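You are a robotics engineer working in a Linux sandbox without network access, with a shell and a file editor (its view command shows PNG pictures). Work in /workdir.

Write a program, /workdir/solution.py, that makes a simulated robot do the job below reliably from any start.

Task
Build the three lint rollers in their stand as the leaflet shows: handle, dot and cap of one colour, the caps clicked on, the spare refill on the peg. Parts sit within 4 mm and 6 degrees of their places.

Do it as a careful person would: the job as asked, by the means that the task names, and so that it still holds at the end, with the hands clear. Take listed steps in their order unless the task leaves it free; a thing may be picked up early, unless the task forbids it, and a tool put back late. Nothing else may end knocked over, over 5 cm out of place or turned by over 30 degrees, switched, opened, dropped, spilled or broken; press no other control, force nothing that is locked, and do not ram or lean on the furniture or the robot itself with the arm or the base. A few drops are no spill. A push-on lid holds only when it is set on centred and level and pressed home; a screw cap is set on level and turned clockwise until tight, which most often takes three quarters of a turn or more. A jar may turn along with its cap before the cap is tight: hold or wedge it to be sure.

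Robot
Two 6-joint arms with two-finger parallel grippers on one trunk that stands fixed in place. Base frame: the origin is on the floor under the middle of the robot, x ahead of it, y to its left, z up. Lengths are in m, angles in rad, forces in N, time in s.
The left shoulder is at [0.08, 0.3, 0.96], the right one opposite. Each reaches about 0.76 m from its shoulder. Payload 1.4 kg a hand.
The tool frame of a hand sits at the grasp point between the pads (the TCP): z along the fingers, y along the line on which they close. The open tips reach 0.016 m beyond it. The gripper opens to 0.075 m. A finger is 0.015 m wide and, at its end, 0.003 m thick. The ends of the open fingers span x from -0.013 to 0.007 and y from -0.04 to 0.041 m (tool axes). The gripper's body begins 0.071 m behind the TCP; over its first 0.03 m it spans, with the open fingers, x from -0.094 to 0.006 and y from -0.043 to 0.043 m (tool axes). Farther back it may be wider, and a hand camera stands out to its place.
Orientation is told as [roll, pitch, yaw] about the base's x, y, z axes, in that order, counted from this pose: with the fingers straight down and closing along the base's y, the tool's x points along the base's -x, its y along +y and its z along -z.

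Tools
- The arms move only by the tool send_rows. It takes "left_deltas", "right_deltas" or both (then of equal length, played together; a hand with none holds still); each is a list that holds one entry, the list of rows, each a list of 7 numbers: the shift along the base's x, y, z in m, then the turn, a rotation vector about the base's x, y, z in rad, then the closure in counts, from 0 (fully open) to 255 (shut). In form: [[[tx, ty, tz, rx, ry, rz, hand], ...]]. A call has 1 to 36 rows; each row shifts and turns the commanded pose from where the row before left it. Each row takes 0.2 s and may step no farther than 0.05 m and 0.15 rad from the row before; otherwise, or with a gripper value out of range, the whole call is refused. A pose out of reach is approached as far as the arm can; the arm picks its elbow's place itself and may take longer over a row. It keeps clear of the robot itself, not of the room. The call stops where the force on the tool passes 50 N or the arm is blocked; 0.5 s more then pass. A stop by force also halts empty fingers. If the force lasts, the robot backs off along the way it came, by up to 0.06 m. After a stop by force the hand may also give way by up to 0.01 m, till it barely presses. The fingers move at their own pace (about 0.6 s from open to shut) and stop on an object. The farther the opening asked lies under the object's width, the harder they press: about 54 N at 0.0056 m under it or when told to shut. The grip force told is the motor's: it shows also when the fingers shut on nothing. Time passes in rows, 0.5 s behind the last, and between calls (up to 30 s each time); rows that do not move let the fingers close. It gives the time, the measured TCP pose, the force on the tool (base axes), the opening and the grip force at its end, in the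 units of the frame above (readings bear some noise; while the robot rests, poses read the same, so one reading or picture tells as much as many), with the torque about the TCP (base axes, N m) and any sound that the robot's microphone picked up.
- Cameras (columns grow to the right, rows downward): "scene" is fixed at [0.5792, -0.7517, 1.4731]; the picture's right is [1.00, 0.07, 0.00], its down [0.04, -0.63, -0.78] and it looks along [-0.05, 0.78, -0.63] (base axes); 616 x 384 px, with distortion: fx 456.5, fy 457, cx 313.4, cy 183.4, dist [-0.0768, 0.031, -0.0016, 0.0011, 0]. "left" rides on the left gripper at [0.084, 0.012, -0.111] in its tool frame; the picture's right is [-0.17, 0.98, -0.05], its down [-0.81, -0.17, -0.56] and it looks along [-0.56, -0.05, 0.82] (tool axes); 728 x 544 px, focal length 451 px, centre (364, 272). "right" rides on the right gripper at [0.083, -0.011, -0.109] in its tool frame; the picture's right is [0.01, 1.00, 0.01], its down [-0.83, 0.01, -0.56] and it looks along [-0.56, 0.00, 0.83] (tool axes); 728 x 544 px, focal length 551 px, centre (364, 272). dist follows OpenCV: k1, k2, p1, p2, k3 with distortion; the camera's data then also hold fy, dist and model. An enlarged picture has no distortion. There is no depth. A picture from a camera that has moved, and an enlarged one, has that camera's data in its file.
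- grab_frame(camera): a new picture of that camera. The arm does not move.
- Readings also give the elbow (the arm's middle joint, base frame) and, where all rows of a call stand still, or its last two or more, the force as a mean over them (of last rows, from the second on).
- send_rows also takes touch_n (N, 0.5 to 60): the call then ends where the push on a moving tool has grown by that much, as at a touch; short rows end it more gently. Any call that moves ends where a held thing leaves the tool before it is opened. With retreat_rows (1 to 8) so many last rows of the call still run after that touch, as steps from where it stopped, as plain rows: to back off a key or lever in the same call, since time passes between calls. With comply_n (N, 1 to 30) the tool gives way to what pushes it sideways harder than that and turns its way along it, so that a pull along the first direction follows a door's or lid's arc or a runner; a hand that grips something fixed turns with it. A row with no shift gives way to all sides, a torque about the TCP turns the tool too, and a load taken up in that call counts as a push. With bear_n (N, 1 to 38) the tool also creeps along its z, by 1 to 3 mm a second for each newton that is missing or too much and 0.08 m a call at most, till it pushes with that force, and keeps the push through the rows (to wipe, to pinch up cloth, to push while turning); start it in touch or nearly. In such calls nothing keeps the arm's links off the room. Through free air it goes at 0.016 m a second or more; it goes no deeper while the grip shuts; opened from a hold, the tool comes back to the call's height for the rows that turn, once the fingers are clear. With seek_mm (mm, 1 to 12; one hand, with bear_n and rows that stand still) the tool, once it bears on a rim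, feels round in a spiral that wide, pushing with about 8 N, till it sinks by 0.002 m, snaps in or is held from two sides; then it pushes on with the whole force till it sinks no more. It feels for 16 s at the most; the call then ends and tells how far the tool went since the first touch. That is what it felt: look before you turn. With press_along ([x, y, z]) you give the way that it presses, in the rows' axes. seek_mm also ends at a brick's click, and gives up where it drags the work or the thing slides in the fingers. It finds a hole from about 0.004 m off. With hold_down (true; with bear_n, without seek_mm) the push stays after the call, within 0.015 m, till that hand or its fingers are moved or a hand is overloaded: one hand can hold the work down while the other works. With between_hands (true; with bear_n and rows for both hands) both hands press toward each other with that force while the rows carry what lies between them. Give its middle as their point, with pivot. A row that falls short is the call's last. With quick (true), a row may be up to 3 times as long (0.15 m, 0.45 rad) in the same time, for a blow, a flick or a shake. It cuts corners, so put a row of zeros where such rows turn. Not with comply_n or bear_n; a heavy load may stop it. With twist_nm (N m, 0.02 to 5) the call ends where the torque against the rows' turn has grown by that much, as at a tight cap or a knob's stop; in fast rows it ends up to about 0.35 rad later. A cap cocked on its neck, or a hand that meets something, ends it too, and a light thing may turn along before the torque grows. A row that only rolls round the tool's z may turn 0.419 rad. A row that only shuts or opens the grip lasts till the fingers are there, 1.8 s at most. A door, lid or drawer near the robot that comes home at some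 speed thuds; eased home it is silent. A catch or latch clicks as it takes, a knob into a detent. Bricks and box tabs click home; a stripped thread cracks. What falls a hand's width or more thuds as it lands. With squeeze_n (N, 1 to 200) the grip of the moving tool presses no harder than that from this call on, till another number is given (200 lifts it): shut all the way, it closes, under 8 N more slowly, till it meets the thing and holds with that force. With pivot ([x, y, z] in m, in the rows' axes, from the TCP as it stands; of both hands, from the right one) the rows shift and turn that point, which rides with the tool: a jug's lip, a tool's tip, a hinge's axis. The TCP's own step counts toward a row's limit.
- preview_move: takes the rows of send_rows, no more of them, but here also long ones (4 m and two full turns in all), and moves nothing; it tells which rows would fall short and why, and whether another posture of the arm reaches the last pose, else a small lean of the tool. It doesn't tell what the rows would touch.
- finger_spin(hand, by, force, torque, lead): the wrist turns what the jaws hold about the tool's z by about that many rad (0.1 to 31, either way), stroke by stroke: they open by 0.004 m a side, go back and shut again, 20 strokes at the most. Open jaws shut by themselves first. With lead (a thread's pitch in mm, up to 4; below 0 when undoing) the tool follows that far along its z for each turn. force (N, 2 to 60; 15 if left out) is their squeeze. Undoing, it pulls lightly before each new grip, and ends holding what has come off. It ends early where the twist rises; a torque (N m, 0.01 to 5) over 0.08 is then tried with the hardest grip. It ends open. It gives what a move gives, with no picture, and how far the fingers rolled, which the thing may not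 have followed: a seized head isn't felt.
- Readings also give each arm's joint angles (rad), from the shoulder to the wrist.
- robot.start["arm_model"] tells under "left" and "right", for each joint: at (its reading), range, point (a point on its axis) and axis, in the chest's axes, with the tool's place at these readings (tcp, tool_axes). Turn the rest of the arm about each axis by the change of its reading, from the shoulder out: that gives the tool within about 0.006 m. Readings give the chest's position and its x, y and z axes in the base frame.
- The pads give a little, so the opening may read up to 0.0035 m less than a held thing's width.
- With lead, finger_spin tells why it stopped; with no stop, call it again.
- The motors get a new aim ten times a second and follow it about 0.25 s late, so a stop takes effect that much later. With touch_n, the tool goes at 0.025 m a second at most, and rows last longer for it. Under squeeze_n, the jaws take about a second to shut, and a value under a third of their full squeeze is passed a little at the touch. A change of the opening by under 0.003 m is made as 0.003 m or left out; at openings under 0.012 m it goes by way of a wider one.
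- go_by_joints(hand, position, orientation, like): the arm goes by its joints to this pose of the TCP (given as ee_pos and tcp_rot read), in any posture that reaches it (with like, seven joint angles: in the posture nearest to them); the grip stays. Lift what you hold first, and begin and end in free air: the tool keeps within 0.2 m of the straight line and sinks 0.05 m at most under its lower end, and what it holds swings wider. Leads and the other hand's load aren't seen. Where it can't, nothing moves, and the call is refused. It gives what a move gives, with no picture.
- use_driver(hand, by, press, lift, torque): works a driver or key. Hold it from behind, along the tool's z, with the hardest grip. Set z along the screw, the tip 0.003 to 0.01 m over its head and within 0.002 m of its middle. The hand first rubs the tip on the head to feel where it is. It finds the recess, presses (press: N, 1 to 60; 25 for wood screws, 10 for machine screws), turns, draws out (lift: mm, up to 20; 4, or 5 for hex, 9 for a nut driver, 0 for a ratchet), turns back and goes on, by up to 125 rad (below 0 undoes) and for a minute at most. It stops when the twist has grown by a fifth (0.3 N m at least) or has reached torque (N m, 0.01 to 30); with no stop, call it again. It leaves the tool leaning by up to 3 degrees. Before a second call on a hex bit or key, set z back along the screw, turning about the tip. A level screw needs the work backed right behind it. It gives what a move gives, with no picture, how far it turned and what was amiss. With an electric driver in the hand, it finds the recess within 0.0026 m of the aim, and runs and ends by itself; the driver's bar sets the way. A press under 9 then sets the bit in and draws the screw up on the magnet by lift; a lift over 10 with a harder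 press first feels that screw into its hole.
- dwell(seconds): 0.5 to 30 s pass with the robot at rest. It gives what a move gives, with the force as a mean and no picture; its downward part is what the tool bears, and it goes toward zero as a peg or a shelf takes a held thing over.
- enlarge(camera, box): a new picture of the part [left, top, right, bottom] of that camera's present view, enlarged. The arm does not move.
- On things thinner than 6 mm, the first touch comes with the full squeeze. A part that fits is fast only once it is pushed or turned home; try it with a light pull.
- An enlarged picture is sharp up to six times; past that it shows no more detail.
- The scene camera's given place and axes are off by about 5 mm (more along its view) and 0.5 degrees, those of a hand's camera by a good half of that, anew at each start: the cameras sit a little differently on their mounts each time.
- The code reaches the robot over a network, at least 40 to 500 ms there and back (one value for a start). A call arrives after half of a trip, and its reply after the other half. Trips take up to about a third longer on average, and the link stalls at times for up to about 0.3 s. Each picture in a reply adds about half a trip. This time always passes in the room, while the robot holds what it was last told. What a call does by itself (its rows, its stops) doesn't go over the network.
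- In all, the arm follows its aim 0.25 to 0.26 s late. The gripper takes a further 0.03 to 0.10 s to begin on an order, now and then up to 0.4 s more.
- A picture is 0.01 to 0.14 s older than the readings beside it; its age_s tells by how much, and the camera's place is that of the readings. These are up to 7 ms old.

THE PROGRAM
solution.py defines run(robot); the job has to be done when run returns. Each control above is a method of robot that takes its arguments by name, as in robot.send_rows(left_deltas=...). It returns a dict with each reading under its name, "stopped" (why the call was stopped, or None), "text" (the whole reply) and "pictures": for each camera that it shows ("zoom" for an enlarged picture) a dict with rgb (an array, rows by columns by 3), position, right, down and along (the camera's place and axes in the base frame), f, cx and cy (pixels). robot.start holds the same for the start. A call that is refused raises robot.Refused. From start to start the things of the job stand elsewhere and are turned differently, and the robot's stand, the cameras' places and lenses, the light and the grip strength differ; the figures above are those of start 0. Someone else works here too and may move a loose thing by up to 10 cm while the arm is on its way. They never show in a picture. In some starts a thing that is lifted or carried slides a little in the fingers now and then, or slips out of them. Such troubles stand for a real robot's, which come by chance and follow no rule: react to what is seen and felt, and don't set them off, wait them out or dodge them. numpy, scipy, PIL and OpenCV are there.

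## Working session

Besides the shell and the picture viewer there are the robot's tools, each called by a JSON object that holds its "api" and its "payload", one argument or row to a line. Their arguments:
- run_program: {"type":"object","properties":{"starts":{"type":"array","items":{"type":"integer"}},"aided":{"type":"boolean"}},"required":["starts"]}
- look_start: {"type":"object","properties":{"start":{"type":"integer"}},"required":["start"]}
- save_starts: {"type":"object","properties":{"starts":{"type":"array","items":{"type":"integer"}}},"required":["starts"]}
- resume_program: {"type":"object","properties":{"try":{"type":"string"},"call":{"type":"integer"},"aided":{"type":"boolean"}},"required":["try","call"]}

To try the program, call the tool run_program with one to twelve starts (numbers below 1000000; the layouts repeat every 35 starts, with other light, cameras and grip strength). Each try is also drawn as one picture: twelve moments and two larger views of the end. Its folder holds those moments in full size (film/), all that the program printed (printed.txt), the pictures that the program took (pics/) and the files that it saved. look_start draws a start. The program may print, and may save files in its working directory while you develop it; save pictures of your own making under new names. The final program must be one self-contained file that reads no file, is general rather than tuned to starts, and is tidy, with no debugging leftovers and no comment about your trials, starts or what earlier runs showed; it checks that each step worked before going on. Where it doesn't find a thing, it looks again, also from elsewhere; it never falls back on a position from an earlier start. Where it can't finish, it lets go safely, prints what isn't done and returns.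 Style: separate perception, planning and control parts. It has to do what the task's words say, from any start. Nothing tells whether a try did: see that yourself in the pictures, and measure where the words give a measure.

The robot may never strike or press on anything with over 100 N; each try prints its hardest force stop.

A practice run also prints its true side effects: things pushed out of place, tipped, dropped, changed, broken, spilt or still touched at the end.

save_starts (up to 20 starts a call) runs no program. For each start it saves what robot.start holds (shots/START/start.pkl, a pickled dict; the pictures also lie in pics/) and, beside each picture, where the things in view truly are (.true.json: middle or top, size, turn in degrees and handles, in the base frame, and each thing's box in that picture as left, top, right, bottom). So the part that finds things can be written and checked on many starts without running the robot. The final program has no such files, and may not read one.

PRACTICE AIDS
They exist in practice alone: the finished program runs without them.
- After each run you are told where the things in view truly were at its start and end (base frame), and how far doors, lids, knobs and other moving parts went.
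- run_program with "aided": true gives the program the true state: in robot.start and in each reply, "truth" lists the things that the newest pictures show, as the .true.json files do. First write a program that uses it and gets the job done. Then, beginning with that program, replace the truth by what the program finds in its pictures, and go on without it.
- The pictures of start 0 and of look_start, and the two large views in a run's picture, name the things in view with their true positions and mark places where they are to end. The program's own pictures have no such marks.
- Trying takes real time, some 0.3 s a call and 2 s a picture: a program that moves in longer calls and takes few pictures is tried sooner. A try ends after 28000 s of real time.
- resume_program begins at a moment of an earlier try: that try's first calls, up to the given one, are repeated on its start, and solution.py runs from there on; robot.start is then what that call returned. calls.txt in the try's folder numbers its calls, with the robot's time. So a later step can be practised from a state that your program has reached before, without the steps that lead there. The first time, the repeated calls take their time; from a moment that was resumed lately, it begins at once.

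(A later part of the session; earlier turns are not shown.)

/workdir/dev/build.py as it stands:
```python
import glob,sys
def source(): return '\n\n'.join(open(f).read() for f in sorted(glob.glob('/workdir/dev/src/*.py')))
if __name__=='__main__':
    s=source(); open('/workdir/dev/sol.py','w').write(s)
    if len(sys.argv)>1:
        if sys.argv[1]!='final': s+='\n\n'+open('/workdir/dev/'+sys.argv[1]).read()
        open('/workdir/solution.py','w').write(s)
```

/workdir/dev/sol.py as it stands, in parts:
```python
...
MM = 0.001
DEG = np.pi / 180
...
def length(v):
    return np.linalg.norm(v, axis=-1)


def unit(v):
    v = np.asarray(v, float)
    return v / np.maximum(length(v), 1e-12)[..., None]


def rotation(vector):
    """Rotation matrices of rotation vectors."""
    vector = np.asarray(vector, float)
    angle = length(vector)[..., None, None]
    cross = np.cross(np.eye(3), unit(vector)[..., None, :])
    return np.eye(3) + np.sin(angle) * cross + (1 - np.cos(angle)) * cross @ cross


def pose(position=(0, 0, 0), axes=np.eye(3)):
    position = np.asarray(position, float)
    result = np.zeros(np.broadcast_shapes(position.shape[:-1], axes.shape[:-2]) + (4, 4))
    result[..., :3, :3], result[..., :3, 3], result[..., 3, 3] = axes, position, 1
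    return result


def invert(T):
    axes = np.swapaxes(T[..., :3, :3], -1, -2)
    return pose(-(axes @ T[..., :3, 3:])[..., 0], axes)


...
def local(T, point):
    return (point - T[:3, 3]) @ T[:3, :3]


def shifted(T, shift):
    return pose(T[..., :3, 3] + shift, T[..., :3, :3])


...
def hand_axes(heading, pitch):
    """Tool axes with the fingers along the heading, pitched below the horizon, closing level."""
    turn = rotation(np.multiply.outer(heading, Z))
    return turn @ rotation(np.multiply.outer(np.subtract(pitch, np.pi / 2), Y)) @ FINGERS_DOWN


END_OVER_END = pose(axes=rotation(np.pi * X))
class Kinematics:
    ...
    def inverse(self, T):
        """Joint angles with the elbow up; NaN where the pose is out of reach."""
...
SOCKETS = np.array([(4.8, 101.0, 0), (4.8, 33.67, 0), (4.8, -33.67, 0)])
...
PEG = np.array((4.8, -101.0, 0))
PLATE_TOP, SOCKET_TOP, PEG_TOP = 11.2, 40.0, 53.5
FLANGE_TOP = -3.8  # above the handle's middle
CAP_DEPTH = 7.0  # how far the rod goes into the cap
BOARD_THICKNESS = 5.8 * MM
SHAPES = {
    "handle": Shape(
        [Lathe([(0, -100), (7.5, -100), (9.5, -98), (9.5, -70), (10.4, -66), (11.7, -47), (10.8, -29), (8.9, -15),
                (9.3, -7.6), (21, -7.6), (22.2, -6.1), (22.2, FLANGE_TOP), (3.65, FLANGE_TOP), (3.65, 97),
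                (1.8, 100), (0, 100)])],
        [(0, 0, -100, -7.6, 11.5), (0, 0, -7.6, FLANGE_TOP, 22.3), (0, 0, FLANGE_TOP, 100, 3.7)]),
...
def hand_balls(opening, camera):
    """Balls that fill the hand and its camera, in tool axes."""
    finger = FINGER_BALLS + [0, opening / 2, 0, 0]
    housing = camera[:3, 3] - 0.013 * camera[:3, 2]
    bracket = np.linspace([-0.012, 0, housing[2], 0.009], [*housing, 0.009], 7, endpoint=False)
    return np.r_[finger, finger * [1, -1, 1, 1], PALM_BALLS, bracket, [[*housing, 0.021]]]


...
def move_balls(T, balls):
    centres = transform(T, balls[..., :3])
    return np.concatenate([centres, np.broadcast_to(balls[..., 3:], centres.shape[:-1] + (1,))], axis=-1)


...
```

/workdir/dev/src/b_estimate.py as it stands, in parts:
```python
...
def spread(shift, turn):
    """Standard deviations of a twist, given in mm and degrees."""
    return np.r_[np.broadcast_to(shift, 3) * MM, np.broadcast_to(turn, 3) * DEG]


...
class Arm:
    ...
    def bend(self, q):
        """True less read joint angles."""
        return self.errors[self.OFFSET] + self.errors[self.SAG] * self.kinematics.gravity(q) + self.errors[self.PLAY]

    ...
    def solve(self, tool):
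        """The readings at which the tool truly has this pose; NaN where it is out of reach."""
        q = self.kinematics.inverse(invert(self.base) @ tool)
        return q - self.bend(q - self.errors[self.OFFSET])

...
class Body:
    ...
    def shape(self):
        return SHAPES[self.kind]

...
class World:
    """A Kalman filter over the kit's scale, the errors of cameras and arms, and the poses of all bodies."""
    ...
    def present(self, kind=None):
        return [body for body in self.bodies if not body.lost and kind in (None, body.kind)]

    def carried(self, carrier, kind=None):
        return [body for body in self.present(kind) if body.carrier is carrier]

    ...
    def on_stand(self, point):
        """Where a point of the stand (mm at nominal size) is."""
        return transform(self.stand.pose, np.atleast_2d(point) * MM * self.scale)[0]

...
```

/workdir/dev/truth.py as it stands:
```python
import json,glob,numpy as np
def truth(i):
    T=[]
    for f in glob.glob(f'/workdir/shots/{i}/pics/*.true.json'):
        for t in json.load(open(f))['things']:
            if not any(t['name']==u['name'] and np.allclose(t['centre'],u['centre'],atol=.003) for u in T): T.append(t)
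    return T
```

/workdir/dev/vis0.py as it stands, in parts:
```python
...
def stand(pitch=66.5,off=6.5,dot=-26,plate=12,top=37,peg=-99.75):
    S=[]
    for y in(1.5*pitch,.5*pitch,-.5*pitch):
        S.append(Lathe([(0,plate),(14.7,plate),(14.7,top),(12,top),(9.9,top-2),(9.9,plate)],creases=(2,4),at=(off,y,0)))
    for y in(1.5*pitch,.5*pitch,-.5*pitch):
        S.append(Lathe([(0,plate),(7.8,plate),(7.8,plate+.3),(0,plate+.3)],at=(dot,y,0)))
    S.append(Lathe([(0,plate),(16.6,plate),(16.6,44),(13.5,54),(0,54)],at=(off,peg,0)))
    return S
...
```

```bash
cd /workdir && cat > dev/src/d_planning.py <<'EOF'
# ======================================================================================================
# Planning
# ======================================================================================================

FAR = 0.03  # clearances beyond this do not matter


class Solids:
    """Things to keep clear of. Each is a box with rounded upright edges and a padding."""

    def __init__(self):
        self.items = []

    def add(self, frame, half, radius=0.0, padding=0.0):
        extent = abs(frame[:3, :3]) @ (half + radius * (X + Y)) + padding + FAR
        self.items.append((frame, half, radius, padding, frame[:3, 3] - extent, frame[:3, 3] + extent))

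    def add_box(self, frame, low, high):
        self.add(frame @ pose(np.add(low, high) / 2), np.subtract(high, low) / 2)

    def add_hull(self, frame, hull):
        for x, y, bottom, top, radius in hull:
            self.add(frame @ pose((x, y, (bottom + top) / 2)), (top - bottom) / 2 * Z, radius)
        return self

    def add_balls(self, balls):
        for ball in balls:
            self.add(pose(ball[:3]), np.zeros(3), padding=ball[3])
        return self

    def clearance(self, balls):
        """The least gap for each set of balls."""
        x, y, z, r = flat = np.ascontiguousarray(balls.reshape(-1, 4).T)
        gaps = np.full(len(r), FAR)
        lows, highs = flat[:3] - r, flat[:3] + r
        for frame, half, radius, padding, low, high in self.items:
            near = np.flatnonzero(((highs > low[:, None]) & (lows < high[:, None])).all(axis=0))
            if len(near):
                out = abs(local(frame, flat[:3, near].T)) - half
                side = length(np.maximum(out[:, :2], 0)) + np.minimum(out[:, :2].max(axis=1), 0) - radius
                gap = np.hypot(np.maximum(side, 0), np.maximum(out[:, 2], 0)) + np.maximum(side, out[:, 2]).clip(None, 0)
                gaps[near] = np.minimum(gaps[near], gap - padding - r[near])
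        return gaps.reshape(balls.shape[:-1]).min(axis=-1)


BOARD = np.array([(-0.178, -0.36), (0.12, 0.36)])  # round the stand, as are the rests and the zones
RESTS = [(-0.049 + along, 0.178 + 0.072 * k, half_width) for k in range(3)
         for along, half_width in ((-0.067, 0.019), (0.083, 0.012))]
KEEP_OUT = [((0.14, -0.07, 0), (0.6, 0.6, 0.1)), ((0.17, -0.07, 0), (0.6, 0.6, 0.35)), ((-0.06, 0.40, 0), (0.2, 0.7, 0.09)),
            ((0.21, -0.4, 0), (0.6, 0, 0.09)), ((-0.17, -0.7, 0), (0.2, -0.40, 0.04)), ((0.44, -1, 0), (0.6, 1, 1))]
TRUNK = [((-0.3, -0.45, 0), (0.2, 0.45, 0.89)), ((-0.3, -0.12, 0), (0.12, 0.12, 2))]


def support_height(world, points):
    """The height of the board or the table under these points."""
    on_board = local(world.stand.pose, points)[..., :2] / world.scale
    inside = np.all((on_board > BOARD[0]) & (on_board < BOARD[1]), axis=-1)
    return world.stand.pose[2, 3] - BOARD_THICKNESS * ~inside


def surroundings(world, without=None):
    """Everything that is not in a hand."""
    solids = Solids()
    for low, high in TRUNK:
        solids.add_box(np.eye(4), low, high)
    if world.stand is None:
        lowest = min(arm.tool()[2, 3] for arm in world.arms.values())
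        solids.add_box(np.eye(4), (0, -2, 0), (2, 2, min(lowest, TRUNK[0][1][2] + 0.05) - 0.05))
        return solids
    frame, scale = world.stand.pose, world.scale
    solids.add_box(frame, (-1, -2, -0.5), (1, 2, -BOARD_THICKNESS))
    solids.add_box(frame, (*BOARD[0] * scale, -0.1), (*BOARD[1] * scale, 0))
    plate = world.stand.shape.surfaces[0]
    solids.add(frame @ pose(plate.centre * scale), plate.half * scale)
    for x, y, half_width in np.array(RESTS) * scale:
        solids.add_box(frame, (x - 0.005, y - half_width, 0), (x + 0.005, y + half_width, 0.026 * scale))
    for low, high in KEEP_OUT:
        solids.add_box(frame, low, high)
    for body in world.present():
        if body is not without and not isinstance(body.carrier, Arm):
            solids.add_hull(world.place(body), body.shape.hull * scale)
    return solids


def part_balls(hull):
    """Balls that cover a part's cylinders."""
    balls = []
    for _, _, bottom, top, radius in hull:
        if top - bottom > 6 * radius:
            balls.append(np.linspace((0, 0, bottom + radius / 2, radius), (0, 0, top - radius / 2, radius), 7))
        else:
            around = rotation(np.outer(np.arange(8) * np.pi / 4, Z)) @ X * (radius - 0.003)
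            for height in np.linspace(bottom + 0.002, top - 0.002, 1 + int((top - bottom) / 0.03 + 0.7)):
                balls.append(np.c_[around + height * Z, np.full(8, 0.004)])
    return np.concatenate(balls)


def occupied(world, arm, q, opening=None, loaded=True):
    """Balls that fill the arm, its hand and what it holds in these postures."""
    hand = hand_balls(arm.opening if opening is None else opening, arm.bracket)
    for body in world.carried(arm) if loaded else ():
        hand = np.r_[hand, move_balls(body.pose, part_balls(body.shape.hull * world.scale))]
    return posed_balls(arm, q, hand)


def envelope(world, arm, q):
    """A few large balls that contain the same."""
    hand = [(-0.01, 0, -0.015, 0.05), (-0.045, 0, -0.075, 0.072), (-0.044, 0, -0.16, 0.05),
            (*arm.bracket[:3, 3], 0.04)]
    hand += [(*body.pose[:3, 3], body.shape.reach) for body in world.carried(arm)]
    return posed_balls(arm, q, np.array(hand)).reshape(-1, 4)


def posed_balls(arm, q, hand):
    links = [arm.base @ link for link in arm.kinematics.links(q + arm.bend(q))]
    balls = [move_balls(links[index], balls) for index, balls in arm.links.items()]
    return np.concatenate(balls + [move_balls(links[5] @ arm.kinematics.tool, hand)], axis=-2)


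def strain(arm, q):
    """A cost that grows toward the joints' ends, the straight elbow and the wrist's singular posture."""
    kinematics = arm.kinematics
    low, high = kinematics.low + [0, 0, 0, 0, 0.15, 0], kinematics.high - [0, 0, 0.3, 0, 0.15, 0]
    low[2] = kinematics.straight + 0.25
    room = np.nan_to_num(np.minimum(q - low, high - q))
    return np.where(room.min(axis=-1) > 0.05, 2 * np.exp(-room.clip(0) / 0.12).sum(axis=-1), np.inf)


def tightness(clearance):
    """A cost that grows as a gap closes."""
    return np.where(clearance > -0.003, 6 * np.maximum(1 - clearance / 0.012, 0) ** 3, np.inf)


@dataclass
class Grip:
    """A way to hold a part, whichever way round its axis the hand comes."""
    tool: np.ndarray  # in the part's frame
    width: float
    cost: float


def grips_for(kind, scale):
    grips = []
    for pitch in np.arange(-180, 180, 7.5) * DEG:
        if kind == "handle":
            choices = [((-2, 0, 4), height, 7.3, height / 60) for height in (14, 26, 44, 62)]
        elif kind == "cap":
            choices = [((0, 0, 12), -2.2 + 4 * np.sin(pitch) + 6 * abs(np.cos(pitch)), 24, 0)] * int(np.sin(pitch) > 0.3)
        else:
            choices = [((-2, 0, 4), height, 2 * SHAPES[kind].radius / MM, np.sin(pitch) ** 8) for height in (34, 14, -14, -34)]
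        for crossing, height, width, cost in choices:
            tool = pose(height * scale * MM * Z, hand_axes(0.0, pitch)) @ pose(-np.array(crossing) * MM)
            grips.append(Grip(tool, width * scale * MM, cost))
    return grips


SPINS = pose(axes=rotation(np.outer(np.arange(0, 360, 7.5) * DEG, Z)))
FINGER_GAP = 0.007  # between each open finger and the part


@dataclass
class Stroke:
    """How the hand comes down to take a part or to set it down, and goes up again."""
    cost: float
    part: np.ndarray = None  # the part's pose at rest, spun and turned over as the hand has it
    tool: np.ndarray = None
    up: np.ndarray = None
    height: float = 0.0
    release: float = 0.0  # how far above its rest the part is let go
    postures: np.ndarray = None


@dataclass
class Station:
    """A place where a part rests or is to rest."""
    pose: np.ndarray
    height: float  # how far the part has to rise to be free
    releases: tuple = (0.0,)
    either_end: bool = False
    pressed: bool = False


def resting_station(world, body, place=None, either_end=False):
    place = world.place(body) if place is None else place
    if abs(place[2, 2]) < 0.7:
        level = unit(np.cross(Z, place[:3, 2]))
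        return Station(pose(place[:3, 3], np.c_[np.cross(level, place[:3, 2]), level, place[:3, 2]]), 0.06)
    return Station(place, 0.035 + 1.6 * body.shape.top, either_end=either_end)


def plan_strokes(world, arm, body, grips, station):
    """For each grip, the best stroke at the station."""
    if not grips:
        return []
    turns = np.r_[SPINS, END_OVER_END @ SPINS] if station.either_end else SPINS
    parts = station.pose @ turns
    tools = parts @ np.array([grip.tool for grip in grips])[:, None]
    ups = unit(Z - tools[..., :3, 1] * tools[..., 2:3, 1])
    levels = np.r_[station.releases, np.linspace(station.releases[-1], station.height, 4)[1:]]
    usable = (ups[..., 2] > 0.8) & np.isfinite(strain(arm, arm.kinematics.inverse(invert(arm.base) @ tools)
                                                      - arm.errors[Arm.OFFSET]))
    solids, hull = surroundings(world, without=body), body.shape.hull * world.scale
    strokes = []
    for grip, tool, up, chosen in zip(grips, tools, ups, usable):
        strokes.append(Stroke(np.inf))
        if not chosen.any():
            continue
        part, tool, up = parts[chosen], tool[chosen], up[chosen]
        q = arm.solve(shifted(tool[:, None], levels[:, None] * up[:, None]))
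        costs = strain(arm, q)
        reached = np.isfinite(costs).all(axis=1)
        if not reached.any():
            continue
        part, tool, up, q, costs = (values[reached] for values in (part, tool, up, q, costs))
        balls = occupied(world, arm, q, grip.width + 2 * FINGER_GAP, loaded=False)
        costs += tightness(solids.clearance(balls))
        costs[Solids().add_hull(station.pose, hull).clearance(balls) < 0.0015] = np.inf
        costs = np.maximum.accumulate(costs[:, ::-1], axis=1)[:, ::-1][:, :len(station.releases)]
        costs += np.square(station.releases) / 0.03 ** 2
        costs += (10 * (1 - up[:, 2]) + 0.3 * (q[:, 0, 4] - np.pi / 2) ** 2 + 0.1 * q[:, 0, 5] ** 2)[:, None]
        if station.pressed:
            costs += 4 * length(tool[:, None, :2, 2]) ** 4
        best, release = np.unravel_index(costs.argmin(), costs.shape)
        strokes[-1] = Stroke(costs[best, release], part[best], tool[best], up[best], station.height,
                             station.releases[release], q[best])
    return strokes


@dataclass
class Carry:
    cost: float
    arm: Arm = None
    grip: Grip = None
    take: Stroke = None
    put: Stroke = None


def plan_carry(world, body, source, goal):
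    best = Carry(np.inf)
    for arm in world.arms.values():
        grips = grips_for(body.kind, world.scale)
        takes = [(g, s) for g, s in zip(grips, plan_strokes(world, arm, body, grips, source)) if s.cost < best.cost]
        for (grip, take), put in zip(takes, plan_strokes(world, arm, body, [g for g, _ in takes], goal)):
            cost = grip.cost + take.cost + put.cost
            if cost < best.cost:
                best = Carry(cost, arm, grip, take, put)
    return best
EOF
cat > dev/tw.py <<'EOF'
"""worlds from truth"""
import sys,pickle; sys.path.insert(0,'/workdir/dev')
from sol import *
from truth import truth
np.set_printoptions(suppress=True,precision=4,linewidth=200)
def kind_of(n):
    for k in('handle','drum','refill','cap'):
        if k in n: return k
def true_pose(t):
    y=t.get('yaw',0)*DEG; tl=t.get('tilt',0)*DEG
    return pose(t['centre'],rotation(y*Z)@rotation(-tl*X))
def true_stand(T):
    H=sorted([t for t in T if 'handle' in t['name']],key=lambda t:t['centre'][1]); s=H[0]['size'][2]/.2
    for t in T:
        if t['name']=='roller stand': return pose([*t['centre'][:2],t['foot_top_z'][0]],rotation((t['yaw']+90)*DEG*Z)),s
    k=int(np.argmin([abs(t['tilt']-90) for t in H])); R=rotation((H[k]['yaw']+90)*DEG*Z)
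    return pose(H[k]['centre']-R@[-.049,.178+.072*k,.025]*s,R),s
def true_world(i):
    st=pickle.load(open(f'/workdir/shots/{i}/start.pkl','rb')); w=World(st); T=truth(i)
    P,w.scale=true_stand(T); w.stand=w.add('stand',P,spread(1,1))
    for t in T:
        k=kind_of(t['name'])
        if k: w.add(k,true_pose(t),spread(1,1),t['name'].split()[0] if k in('handle','cap') else None)
    return w
EOF
cat > dev/feas.py <<'EOF'
from tw import *
import time
def pit(T): return np.degrees(np.arctan2(-T[2,2],-T[2,0]))
for i in map(int,sys.argv[1:]):
    w=true_world(i); s=w.scale; out=[]; t0=time.time()
    def goal(kind,k):
        base=SOCKETS[k] if k<3 else PEG
        z={'handle':PLATE_TOP+100,'drum':PLATE_TOP+100+FLANGE_TOP+48,'cap':PLATE_TOP+200-CAP_DEPTH+7.7}; z['refill']=z['drum'] if k<3 else PLATE_TOP+48
        P=pose(w.on_stand(base+z[kind]*Z))
        if kind=='handle': return Station(P,.10,(.002,.012))
        if kind=='cap': return Station(P,.035,pressed=True)
        return Station(P,.118*s if k<3 else .06,(.002,.012,.025,.045) if k<3 else (.002,.012),True)
    for kind,n in(('handle',3),('drum',3),('refill',3),('cap',3),('refill',1)):
        for k in (range(3) if n==3 else [3]):
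            col=('orange','teal','blue',None)[k]
            C=[(plan_carry(w,b,resting_station(w,b),goal(kind,k)),b) for b in w.present(kind) if b.carrier is None and b.colour in(None,col)]
            c,b=min(C,key=lambda c:c[0].cost)
            out.append(f"{kind[0]}{k}:"+(f"{c.arm.side[0].upper()}{pit(c.put.tool):.0f}/{c.take.cost:.1f}/{c.put.cost:.1f}"+(f"^{c.put.release*1000:.0f}" if c.put.release>.003 else '') if c.arm else 'NONE'))
            w.put(b,invert(w.stand.pose)@goal(kind,k).pose,spread(1,1),w.stand)
    print(i,f'{time.time()-t0:.0f}s',' '.join(out),flush=True)
EOF
python3 dev/build.py; cd dev; export OMP_NUM_THREADS=1 OPENBLAS_NUM_THREADS=1; (python3 feas.py 0 1 2 3 4 5 6 7 8 9 > /tmp/a.txt & python3 feas.py 10 11 12 13 14 15 16 17 18 19 > /tmp/b.txt; wait); cat /tmp/a.txt /tmp/b.txt
```

```text
0 7s h0:L0/0.6/0.6 h1:L0/0.8/0.4 h2:L0/0.5/0.2 d0:L30/0.0/0.0 d1:L23/0.0/0.1 d2:R23/0.0/0.0 r0:L23/0.1/0.0 r1:R23/0.1/0.1 r2:R23/0.0/0.0 c0:L53/0.8/1.0 c1:L53/0.8/1.1 c2:R45/0.8/1.4 r3:R30/0.0/0.0
1 8s h0:L-7/2.9/0.8^12 h1:L-22/1.3/1.4^12 h2:L-22/0.2/0.8^12 d0:R38/0.1/0.0 d1:R45/0.1/0.0 d2:R38/0.1/0.0 r0:R30/0.0/0.1 r1:R45/0.2/0.1 r2:R38/0.1/0.0 c0:R53/1.2/1.4 c1:R53/1.0/1.0 c2:R60/1.0/0.7 r3:R30/0.0/0.1
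2 8s h0:L8/0.2/0.3 h1:L8/0.3/0.1 h2:L8/0.4/0.1 d0:R45/0.4/0.0 d1:R53/0.2/0.1 d2:R135/1.5/0.9 r0:R45/0.0/0.1 r1:R45/0.0/0.1 r2:R45/0.1/0.0 c0:L60/0.6/0.7 c1:R60/0.6/0.7 c2:R128/1.6/1.7 r3:R45/0.5/0.1
3 6s h0:NONE h1:NONE h2:NONE d0:L23/0.1/0.0 d1:R23/1.9/0.8 d2:R30/0.3/0.4 r0:L23/0.0/0.0 r1:L23/0.0/0.1 r2:R23/0.0/0.0 c0:NONE c1:L45/0.7/1.5 c2:L38/0.7/2.1 r3:R23/0.0/0.0
4 8s h0:L-7/1.5/1.0^12 h1:L-7/1.1/0.6^12 h2:L-15/0.1/0.7^12 d0:R30/0.0/0.0 d1:R38/0.1/0.0 d2:R45/0.4/0.0 r0:R30/0.0/0.1 r1:R38/0.1/0.1 r2:R45/0.3/0.0 c0:R45/0.9/1.5 c1:R53/0.7/1.1 c2:R60/0.7/0.8 r3:R45/0.4/0.2
5 9s h0:L-7/0.9/1.3^12 h1:L-7/0.4/0.7^12 h2:L-7/0.2/1.0^12 d0:R38/0.0/0.0 d1:R38/0.1/0.0 d2:L23/0.1/0.2 r0:R30/0.0/0.1 r1:R45/0.0/0.1 r2:R53/0.1/0.0 c0:R53/1.1/1.2 c1:R45/1.2/1.7 c2:R60/1.1/0.9 r3:R45/0.4/0.2
6 8s h0:L0/0.3/0.7 h1:L0/0.4/0.5 h2:L0/0.5/0.3 d0:R30/0.4/0.3^12 d1:R38/0.5/0.1 d2:R45/0.4/0.1 r0:L23/0.0/0.0 r1:L23/0.1/0.1 r2:R30/0.0/0.0 c0:L60/0.6/0.9 c1:L53/0.6/0.9 c2:R53/0.6/0.9 r3:R38/0.1/0.0
7 7s h0:L-7/0.3/1.1^12 h1:L-7/0.7/0.6^12 h2:L-15/0.1/0.9^12 d0:R30/0.0/0.0 d1:R30/0.1/0.0 d2:R45/0.1/0.0 r0:R23/0.1/0.1 r1:R30/0.1/0.1 r2:R30/0.0/0.0 c0:L45/0.6/1.5 c1:R45/0.6/1.5 c2:R53/0.6/1.1 r3:R38/0.1/0.1
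8 10s h0:L8/0.2/0.4 h1:L8/0.1/0.3 h2:L8/0.5/0.1 d0:R38/0.0/0.1 d1:L23/0.2/0.1 d2:R53/0.0/0.0 r0:L30/0.0/0.0 r1:R38/0.0/0.1 r2:R38/0.1/0.0 c0:L68/0.5/0.7 c1:R38/1.0/2.2 c2:R60/0.5/0.8 r3:R45/0.3/0.1
9 7s h0:L-7/2.4/1.2^12 h1:L-7/0.4/1.1^12 h2:L-7/0.5/0.6^12 d0:L23/0.0/0.0 d1:R30/0.1/0.0 d2:NONE r0:R30/0.0/0.2^12 r1:R30/0.0/0.2 r2:R45/0.1/0.0 c0:L53/0.8/1.1 c1:R53/0.8/1.3 c2:R53/0.8/1.1 r3:R45/0.3/0.1
10 7s h0:L-15/2.6/2.3^12 h1:L-22/0.7/1.9^12 h2:L-22/0.5/0.7^12 d0:R23/0.0/0.0 d1:R30/0.1/0.0 d2:R30/0.0/0.0 r0:R23/0.1/0.2 r1:R30/0.0/0.1 r2:R38/0.0/0.0 c0:R30/1.9/2.9 c1:R45/0.8/1.6 c2:R53/0.7/1.4 r3:R38/0.1/0.1
11 10s h0:L15/0.3/0.3 h1:L15/0.2/0.1 h2:L8/0.0/0.2 d0:L38/0.0/0.0 d1:R38/0.0/0.0 d2:L23/0.1/0.2 r0:R30/0.0/0.2 r1:R38/0.0/0.2 r2:R45/0.0/0.0 c0:L68/0.5/0.7 c1:L68/0.6/0.8 c2:R60/0.5/0.8 r3:R38/0.6/0.1
12 7s h0:L-7/0.8/0.9^12 h1:L-7/0.4/0.6^12 h2:L-7/0.2/0.3^12 d0:L23/0.1/0.0 d1:R38/0.1/0.0 d2:R30/0.0/0.0 r0:R23/0.1/0.1 r1:R30/0.0/0.1 r2:R30/0.0/0.0 c0:R38/7.6/2.0 c1:R45/0.7/1.4 c2:R53/0.7/1.0 r3:R45/0.2/0.2
13 8s h0:L0/1.2/0.6^12 h1:L0/1.3/0.3 h2:L-7/0.1/0.8^12 d0:R30/0.1/0.0 d1:R38/0.0/0.0 d2:R45/0.4/0.0 r0:R23/0.0/0.2 r1:R30/0.1/0.2 r2:R45/0.3/0.0 c0:R45/3.2/1.9 c1:R53/0.7/1.2 c2:R53/0.7/1.1 r3:R45/0.4/0.1
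14 10s h0:L8/0.1/0.4 h1:L8/0.2/0.3 h2:L8/0.1/0.1 d0:L23/0.2/0.0 d1:R45/0.3/0.0 d2:L23/0.3/0.2 r0:R38/0.0/0.1 r1:R45/0.1/0.1 r2:R53/0.1/0.0 c0:L68/0.7/0.7 c1:R45/2.1/1.6 c2:R68/0.7/0.7 r3:R128/0.2/0.4
15 7s h0:L0/0.1/0.7 h1:L0/0.2/0.4 h2:L0/0.1/0.2 d0:R30/0.1/0.1 d1:R23/0.1/0.0 d2:R23/0.0/0.0 r0:L23/0.0/0.0 r1:R30/0.2/0.1 r2:R30/0.0/0.0 c0:NONE c1:L45/0.6/1.4 c2:R53/0.6/1.3 r3:R38/0.1/0.1
16 8s h0:NONE h1:L-15/1.3/5.5^12 h2:L-22/0.1/1.3^12 d0:R30/0.0/0.0 d1:L23/0.1/0.1 d2:R45/0.2/0.0 r0:R23/0.1/0.1 r1:R30/0.0/0.1 r2:R30/0.0/0.0 c0:R45/0.7/1.7 c1:R45/0.7/1.5 c2:R53/0.8/1.1 r3:R38/0.1/0.1
17 6s h0:L-7/0.2/1.5^12 h1:L-7/0.6/0.8^12 h2:L-7/0.1/0.4 d0:L30/0.1/0.0 d1:R38/0.4/0.0 d2:NONE r0:R23/0.0/0.2 r1:R38/0.1/0.2 r2:R45/0.3/0.0 c0:R45/0.8/1.7 c1:R53/0.8/1.3 c2:R53/0.8/1.0 r3:R128/0.0/0.6
18 9s h0:L8/0.1/0.4 h1:L8/0.2/0.3 h2:L8/0.1/0.1 d0:R30/0.0/0.0 d1:R45/0.0/0.0 d2:L23/0.2/0.2 r0:L30/0.0/0.0 r1:R45/0.1/0.1 r2:R53/0.1/0.0 c0:L60/1.1/0.8 c1:L60/0.9/0.8 c2:R60/0.9/0.8 r3:R45/0.4/0.1
19 7s h0:L-7/0.7/1.0^12 h1:L-7/1.2/0.5^12 h2:L-15/0.3/0.6^12 d0:R30/0.1/0.0 d1:R38/0.1/0.0 d2:R38/0.0/0.0 r0:R23/0.0/0.1 r1:R38/0.1/0.1 r2:R30/0.0/0.0 c0:R45/0.7/1.4 c1:R53/0.7/0.9 c2:R60/0.7/0.7 r3:R45/0.3/0.2
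```

```bash
cd /workdir/dev && cat > f2.py <<'EOF'
from tw import *
def pit(T): return np.degrees(np.arctan2(-T[2,2],-T[2,0]))
for i in (3,16,10):
  w=true_world(i); print('layout',i,w.stand.pose[:3,3],w.scale)
  for k,col in enumerate(('orange','teal','blue')):
    b=[b for b in w.present('handle') if b.colour==col][0]; G=[g for g in grips_for('handle',w.scale) if -50<pit(g.tool)<10]
    P=pose(w.on_stand(SOCKETS[k]+(PLATE_TOP+100)*Z)); print(col,b.pose[:3,3],b.pose[:3,2],P[:3,3])
    for side,st in(('left',resting_station(w,b)),('left',Station(P,.10,(.002,.012))),('left',Station(P,.04,(.002,.012))),('right',Station(P,.10,(.002,.012)))):
        c=np.array([s.cost for s in plan_strokes(w,w.arms[side],b,G,st)]).reshape(-1,4)
        print('  ',side,' | '.join(f"{pit(G[4*j].tool):.0f}:"+','.join('-' if np.isinf(x) else f'{x:.1f}' for x in r) for j,r in enumerate(c)))
EOF
python3 f2.py
```

```text
layout 3 [0.612 0.063 0.743] 1.005
orange [0.565 0.314 0.768] [1. 0. 0.] [0.6168 0.1645 0.8548]
   left -45:-,0.0,-,- | -38:-,0.0,0.0,2.2 | -30:-,0.0,0.0,1.8 | -22:0.0,0.0,0.1,2.4 | -15:0.1,0.4,-,- | -7:-,-,-,- | 0:-,-,-,- | 8:-,-,-,-
   left -45:-,-,-,- | -38:-,-,-,- | -30:-,-,-,- | -22:-,-,-,- | -15:-,-,-,- | -7:-,1.4,1.1,0.8 | 0:0.4,0.3,0.2,0.1 | 8:0.1,0.1,0.0,0.0
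   left -45:-,-,-,- | -38:-,-,-,- | -30:-,-,-,- | -22:-,-,-,- | -15:-,-,-,- | -7:-,1.4,1.1,0.8 | 0:0.4,0.3,0.2,0.1 | 8:0.1,0.1,0.0,0.0
   right -45:-,-,-,- | -38:-,-,-,- | -30:-,-,6.3,0.7 | -22:-,8.7,0.4,0.2 | -15:8.8,0.3,0.1,0.1 | -7:0.2,0.0,0.0,0.0 | 0:0.0,0.0,0.0,0.0 | 8:0.0,0.0,0.0,0.1
teal [0.565 0.242 0.768] [1. 0. 0.] [0.6168 0.0968 0.8548]
   left -45:-,0.0,-,- | -38:-,0.0,0.0,2.2 | -30:-,0.0,0.0,1.8 | -22:0.0,0.0,0.1,2.5 | -15:0.1,0.4,-,- | -7:-,-,-,- | 0:-,-,-,- | 8:-,-,-,-
   left -45:-,-,-,- | -38:-,-,-,- | -30:-,-,-,- | -22:-,-,-,- | -15:-,-,-,- | -7:1.4,1.0,0.7,0.6 | 0:0.3,0.2,0.1,0.1 | 8:0.0,0.0,0.0,0.0
   left -45:-,-,-,- | -38:-,-,-,- | -30:-,-,-,- | -22:-,-,-,- | -15:-,-,-,- | -7:1.4,1.0,0.7,0.6 | 0:0.3,0.2,0.1,0.1 | 8:0.0,0.0,0.0,0.0
   right -45:-,-,-,- | -38:-,-,-,- | -30:-,-,-,- | -22:-,9.4,1.0,0.8 | -15:9.2,0.6,0.3,0.3 | -7:0.3,0.1,0.1,0.1 | 0:0.0,0.0,0.0,0.0 | 8:0.0,0.0,0.0,0.0
blue [0.566 0.387 0.768] [1. 0. 0.] [0.6168 0.0292 0.8548]
   left -45:-,0.0,-,- | -38:-,0.0,0.0,3.0 | -30:-,0.0,0.0,2.6 | -22:0.0,0.0,0.2,3.8 | -15:0.2,0.6,-,- | -7:-,-,-,- | 0:-,-,-,- | 8:-,-,-,-
   left -45:-,-,-,- | -38:-,-,-,- | -30:-,-,-,- | -22:-,-,-,- | -15:-,-,-,- | -7:0.9,0.6,0.4,0.3 | 0:0.1,0.1,0.1,0.1 | 8:0.0,0.0,0.0,0.0
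   left -45:-,-,-,- | -38:-,-,-,- | -30:-,-,-,- | -22:-,-,-,- | -15:-,-,-,- | -7:0.9,0.6,0.4,0.3 | 0:0.1,0.1,0.1,0.1 | 8:0.0,0.0,0.0,0.0
   right -45:-,-,-,- | -38:-,-,-,- | -30:-,-,-,- | -22:-,-,-,- | -15:9.9,1.2,0.9,0.8 | -7:0.5,0.3,0.2,0.2 | 0:0.1,0.1,0.0,0.0 | 8:0.0,0.0,0.0,0.0
layout 16 [ 0.5841 -0.1057  0.7411] 0.995
orange [0.557 0.147 0.766] [ 0.9962 -0.0872  0.    ] [ 0.5976 -0.006   0.8518]
   left -45:-,0.0,-,- | -38:-,0.0,0.0,0.8 | -30:-,0.0,0.0,0.7 | -22:0.0,0.1,0.2,1.5 | -15:0.3,0.7,-,- | -7:-,-,-,- | 0:-,-,-,- | 8:-,-,-,-
   left -45:-,-,-,- | -38:-,-,-,- | -30:-,-,-,- | -22:-,-,-,- | -15:-,-,-,- | -7:3.5,0.7,0.5,0.3 | 0:0.3,0.2,0.1,0.1 | 8:0.1,0.1,0.0,0.0
   left -45:-,-,-,- | -38:-,-,-,- | -30:-,-,-,- | -22:-,-,-,- | -15:-,-,-,- | -7:3.5,0.7,0.5,0.3 | 0:0.3,0.2,0.1,0.1 | 8:0.1,0.1,0.0,0.0
   right -45:-,-,-,- | -38:-,-,-,- | -30:-,-,-,- | -22:-,-,-,- | -15:-,-,-,- | -7:0.9,0.7,0.5,0.4 | 0:0.2,0.1,0.1,0.1 | 8:0.0,0.0,0.0,0.0
teal [0.551 0.075 0.766] [ 0.9962 -0.0872  0.    ] [ 0.5918 -0.0727  0.8518]
   left -45:-,0.0,-,- | -38:-,0.0,0.0,1.0 | -30:-,0.0,0.1,1.0 | -22:0.1,0.2,0.7,2.4 | -15:0.6,1.3,-,- | -7:-,-,-,- | 0:-,-,-,- | 8:-,-,-,-
   left -45:-,-,-,- | -38:-,-,-,- | -30:-,-,-,- | -22:-,-,-,- | -15:-,5.5,1.0,0.7 | -7:3.2,0.4,0.2,0.2 | 0:0.2,0.1,0.0,0.0 | 8:0.0,0.0,0.0,0.0
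   left -45:-,-,-,- | -38:-,-,-,- | -30:-,-,-,- | -22:-,-,-,- | -15:-,5.5,1.0,0.7 | -7:3.2,0.4,0.2,0.2 | 0:0.2,0.1,0.0,0.0 | 8:0.0,0.0,0.0,0.0
   right -45:-,-,-,- | -38:-,-,-,- | -30:-,-,-,- | -22:-,-,-,- | -15:-,-,-,- | -7:1.6,1.3,1.1,0.8 | 0:0.4,0.3,0.2,0.1 | 8:0.1,0.1,0.0,0.0
blue [0.563 0.218 0.766] [ 0.9962 -0.0872  0.    ] [ 0.586  -0.1395  0.8518]
   left -45:-,0.0,-,- | -38:-,0.0,0.0,0.7 | -30:-,0.0,0.0,0.6 | -22:0.0,0.0,0.1,1.1 | -15:0.1,0.5,-,- | -7:-,-,-,- | 0:-,-,-,- | 8:-,-,-,-
   left -45:-,-,-,- | -38:-,-,-,- | -30:-,-,-,- | -22:-,-,1.3,0.8 | -15:-,4.9,0.4,0.3 | -7:3.0,0.2,0.1,0.1 | 0:0.2,0.0,0.0,0.0 | 8:0.0,0.0,0.0,0.0
   left -45:-,-,-,- | -38:-,-,-,- | -30:-,-,-,- | -22:-,-,1.3,0.8 | -15:-,4.9,0.4,0.3 | -7:3.0,0.2,0.1,0.1 | 0:0.2,0.0,0.0,0.0 | 8:0.0,0.0,0.0,0.0
   right -45:-,-,-,- | -38:-,-,-,- | -30:-,-,-,- | -22:-,-,-,- | -15:-,-,-,- | -7:-,-,-,1.3 | 0:0.6,0.5,0.4,0.3 | 8:0.1,0.1,0.1,0.0
layout 10 [ 0.6023 -0.1051  0.7531] 0.995
orange [0.566 0.075 0.778] [ 0.9976 -0.0698  0.    ] [ 0.6141 -0.0052  0.8638]
   left -45:-,0.0,-,- | -38:-,0.0,0.0,1.0 | -30:-,0.1,0.2,1.4 | -22:0.3,0.6,1.4,- | -15:1.4,2.6,-,- | -7:-,-,-,- | 0:-,-,-,- | 8:-,-,-,-
   left -45:-,-,-,- | -38:-,-,-,- | -30:-,-,-,- | -22:-,-,-,- | -15:-,2.3,1.2,1.0 | -7:0.8,0.4,0.3,0.2 | 0:0.2,0.1,0.0,0.0 | 8:0.0,0.0,0.0,0.0
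   left -45:-,-,-,- | -38:-,-,-,- | -30:-,-,-,- | -22:-,-,-,- | -15:-,2.3,1.2,1.0 | -7:0.8,0.4,0.3,0.2 | 0:0.2,0.1,0.0,0.0 | 8:0.0,0.0,0.0,0.0
   right -45:-,-,-,- | -38:-,-,-,- | -30:-,-,-,- | -22:-,-,-,- | -15:-,-,1.4,1.1 | -7:0.6,0.4,0.3,0.2 | 0:0.1,0.1,0.1,0.0 | 8:0.0,0.0,0.0,0.0
teal [0.571 0.146 0.778] [ 0.9976 -0.0698  0.    ] [ 0.6094 -0.072   0.8638]
   left -45:-,0.0,-,- | -38:-,0.0,0.0,1.0 | -30:-,0.0,0.1,0.9 | -22:0.1,0.2,0.7,- | -15:1.0,2.6,-,- | -7:-,-,-,- | 0:-,-,-,- | 8:-,-,-,-
   left -45:-,-,-,- | -38:-,-,-,- | -30:-,-,-,- | -22:-,-,1.9,1.5 | -15:-,1.5,0.5,0.4 | -7:0.6,0.2,0.1,0.1 | 0:0.0,0.0,0.0,0.0 | 8:0.0,0.0,0.0,0.0
   left -45:-,-,-,- | -38:-,-,-,- | -30:-,-,-,- | -22:-,-,1.9,1.5 | -15:-,1.5,0.5,0.4 | -7:0.6,0.2,0.1,0.1 | 0:0.0,0.0,0.0,0.0 | 8:0.0,0.0,0.0,0.0
   right -45:-,-,-,- | -38:-,-,-,- | -30:-,-,-,- | -22:-,-,-,- | -15:-,-,-,- | -7:1.0,0.8,0.6,0.5 | 0:0.2,0.2,0.1,0.1 | 8:0.0,0.0,0.0,0.0
blue [0.576 0.217 0.778] [ 0.9976 -0.0698  0.    ] [ 0.6047 -0.1388  0.8638]
   left -45:-,0.0,-,- | -38:-,0.0,0.0,1.0 | -30:-,0.0,0.0,0.8 | -22:0.0,0.1,0.5,- | -15:0.8,-,-,- | -7:-,-,-,- | 0:-,-,-,- | 8:-,-,-,-
   left -45:-,-,-,- | -38:-,-,-,- | -30:-,-,6.5,1.2 | -22:-,-,0.7,0.5 | -15:-,1.2,0.2,0.1 | -7:0.5,0.1,0.0,0.0 | 0:0.0,0.0,0.0,0.0 | 8:0.0,0.0,0.0,0.0
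   left -45:-,-,-,- | -38:-,-,-,- | -30:-,-,6.5,1.2 | -22:-,-,0.7,0.5 | -15:-,1.2,0.2,0.1 | -7:0.5,0.1,0.0,0.0 | 0:0.0,0.0,0.0,0.0 | 8:0.0,0.0,0.0,0.0
   right -45:-,-,-,- | -38:-,-,-,- | -30:-,-,-,- | -22:-,-,-,- | -15:-,-,-,- | -7:-,1.4,1.1,0.8 | 0:0.4,0.3,0.2,0.1 | 8:0.1,0.0,0.0,0.0
```

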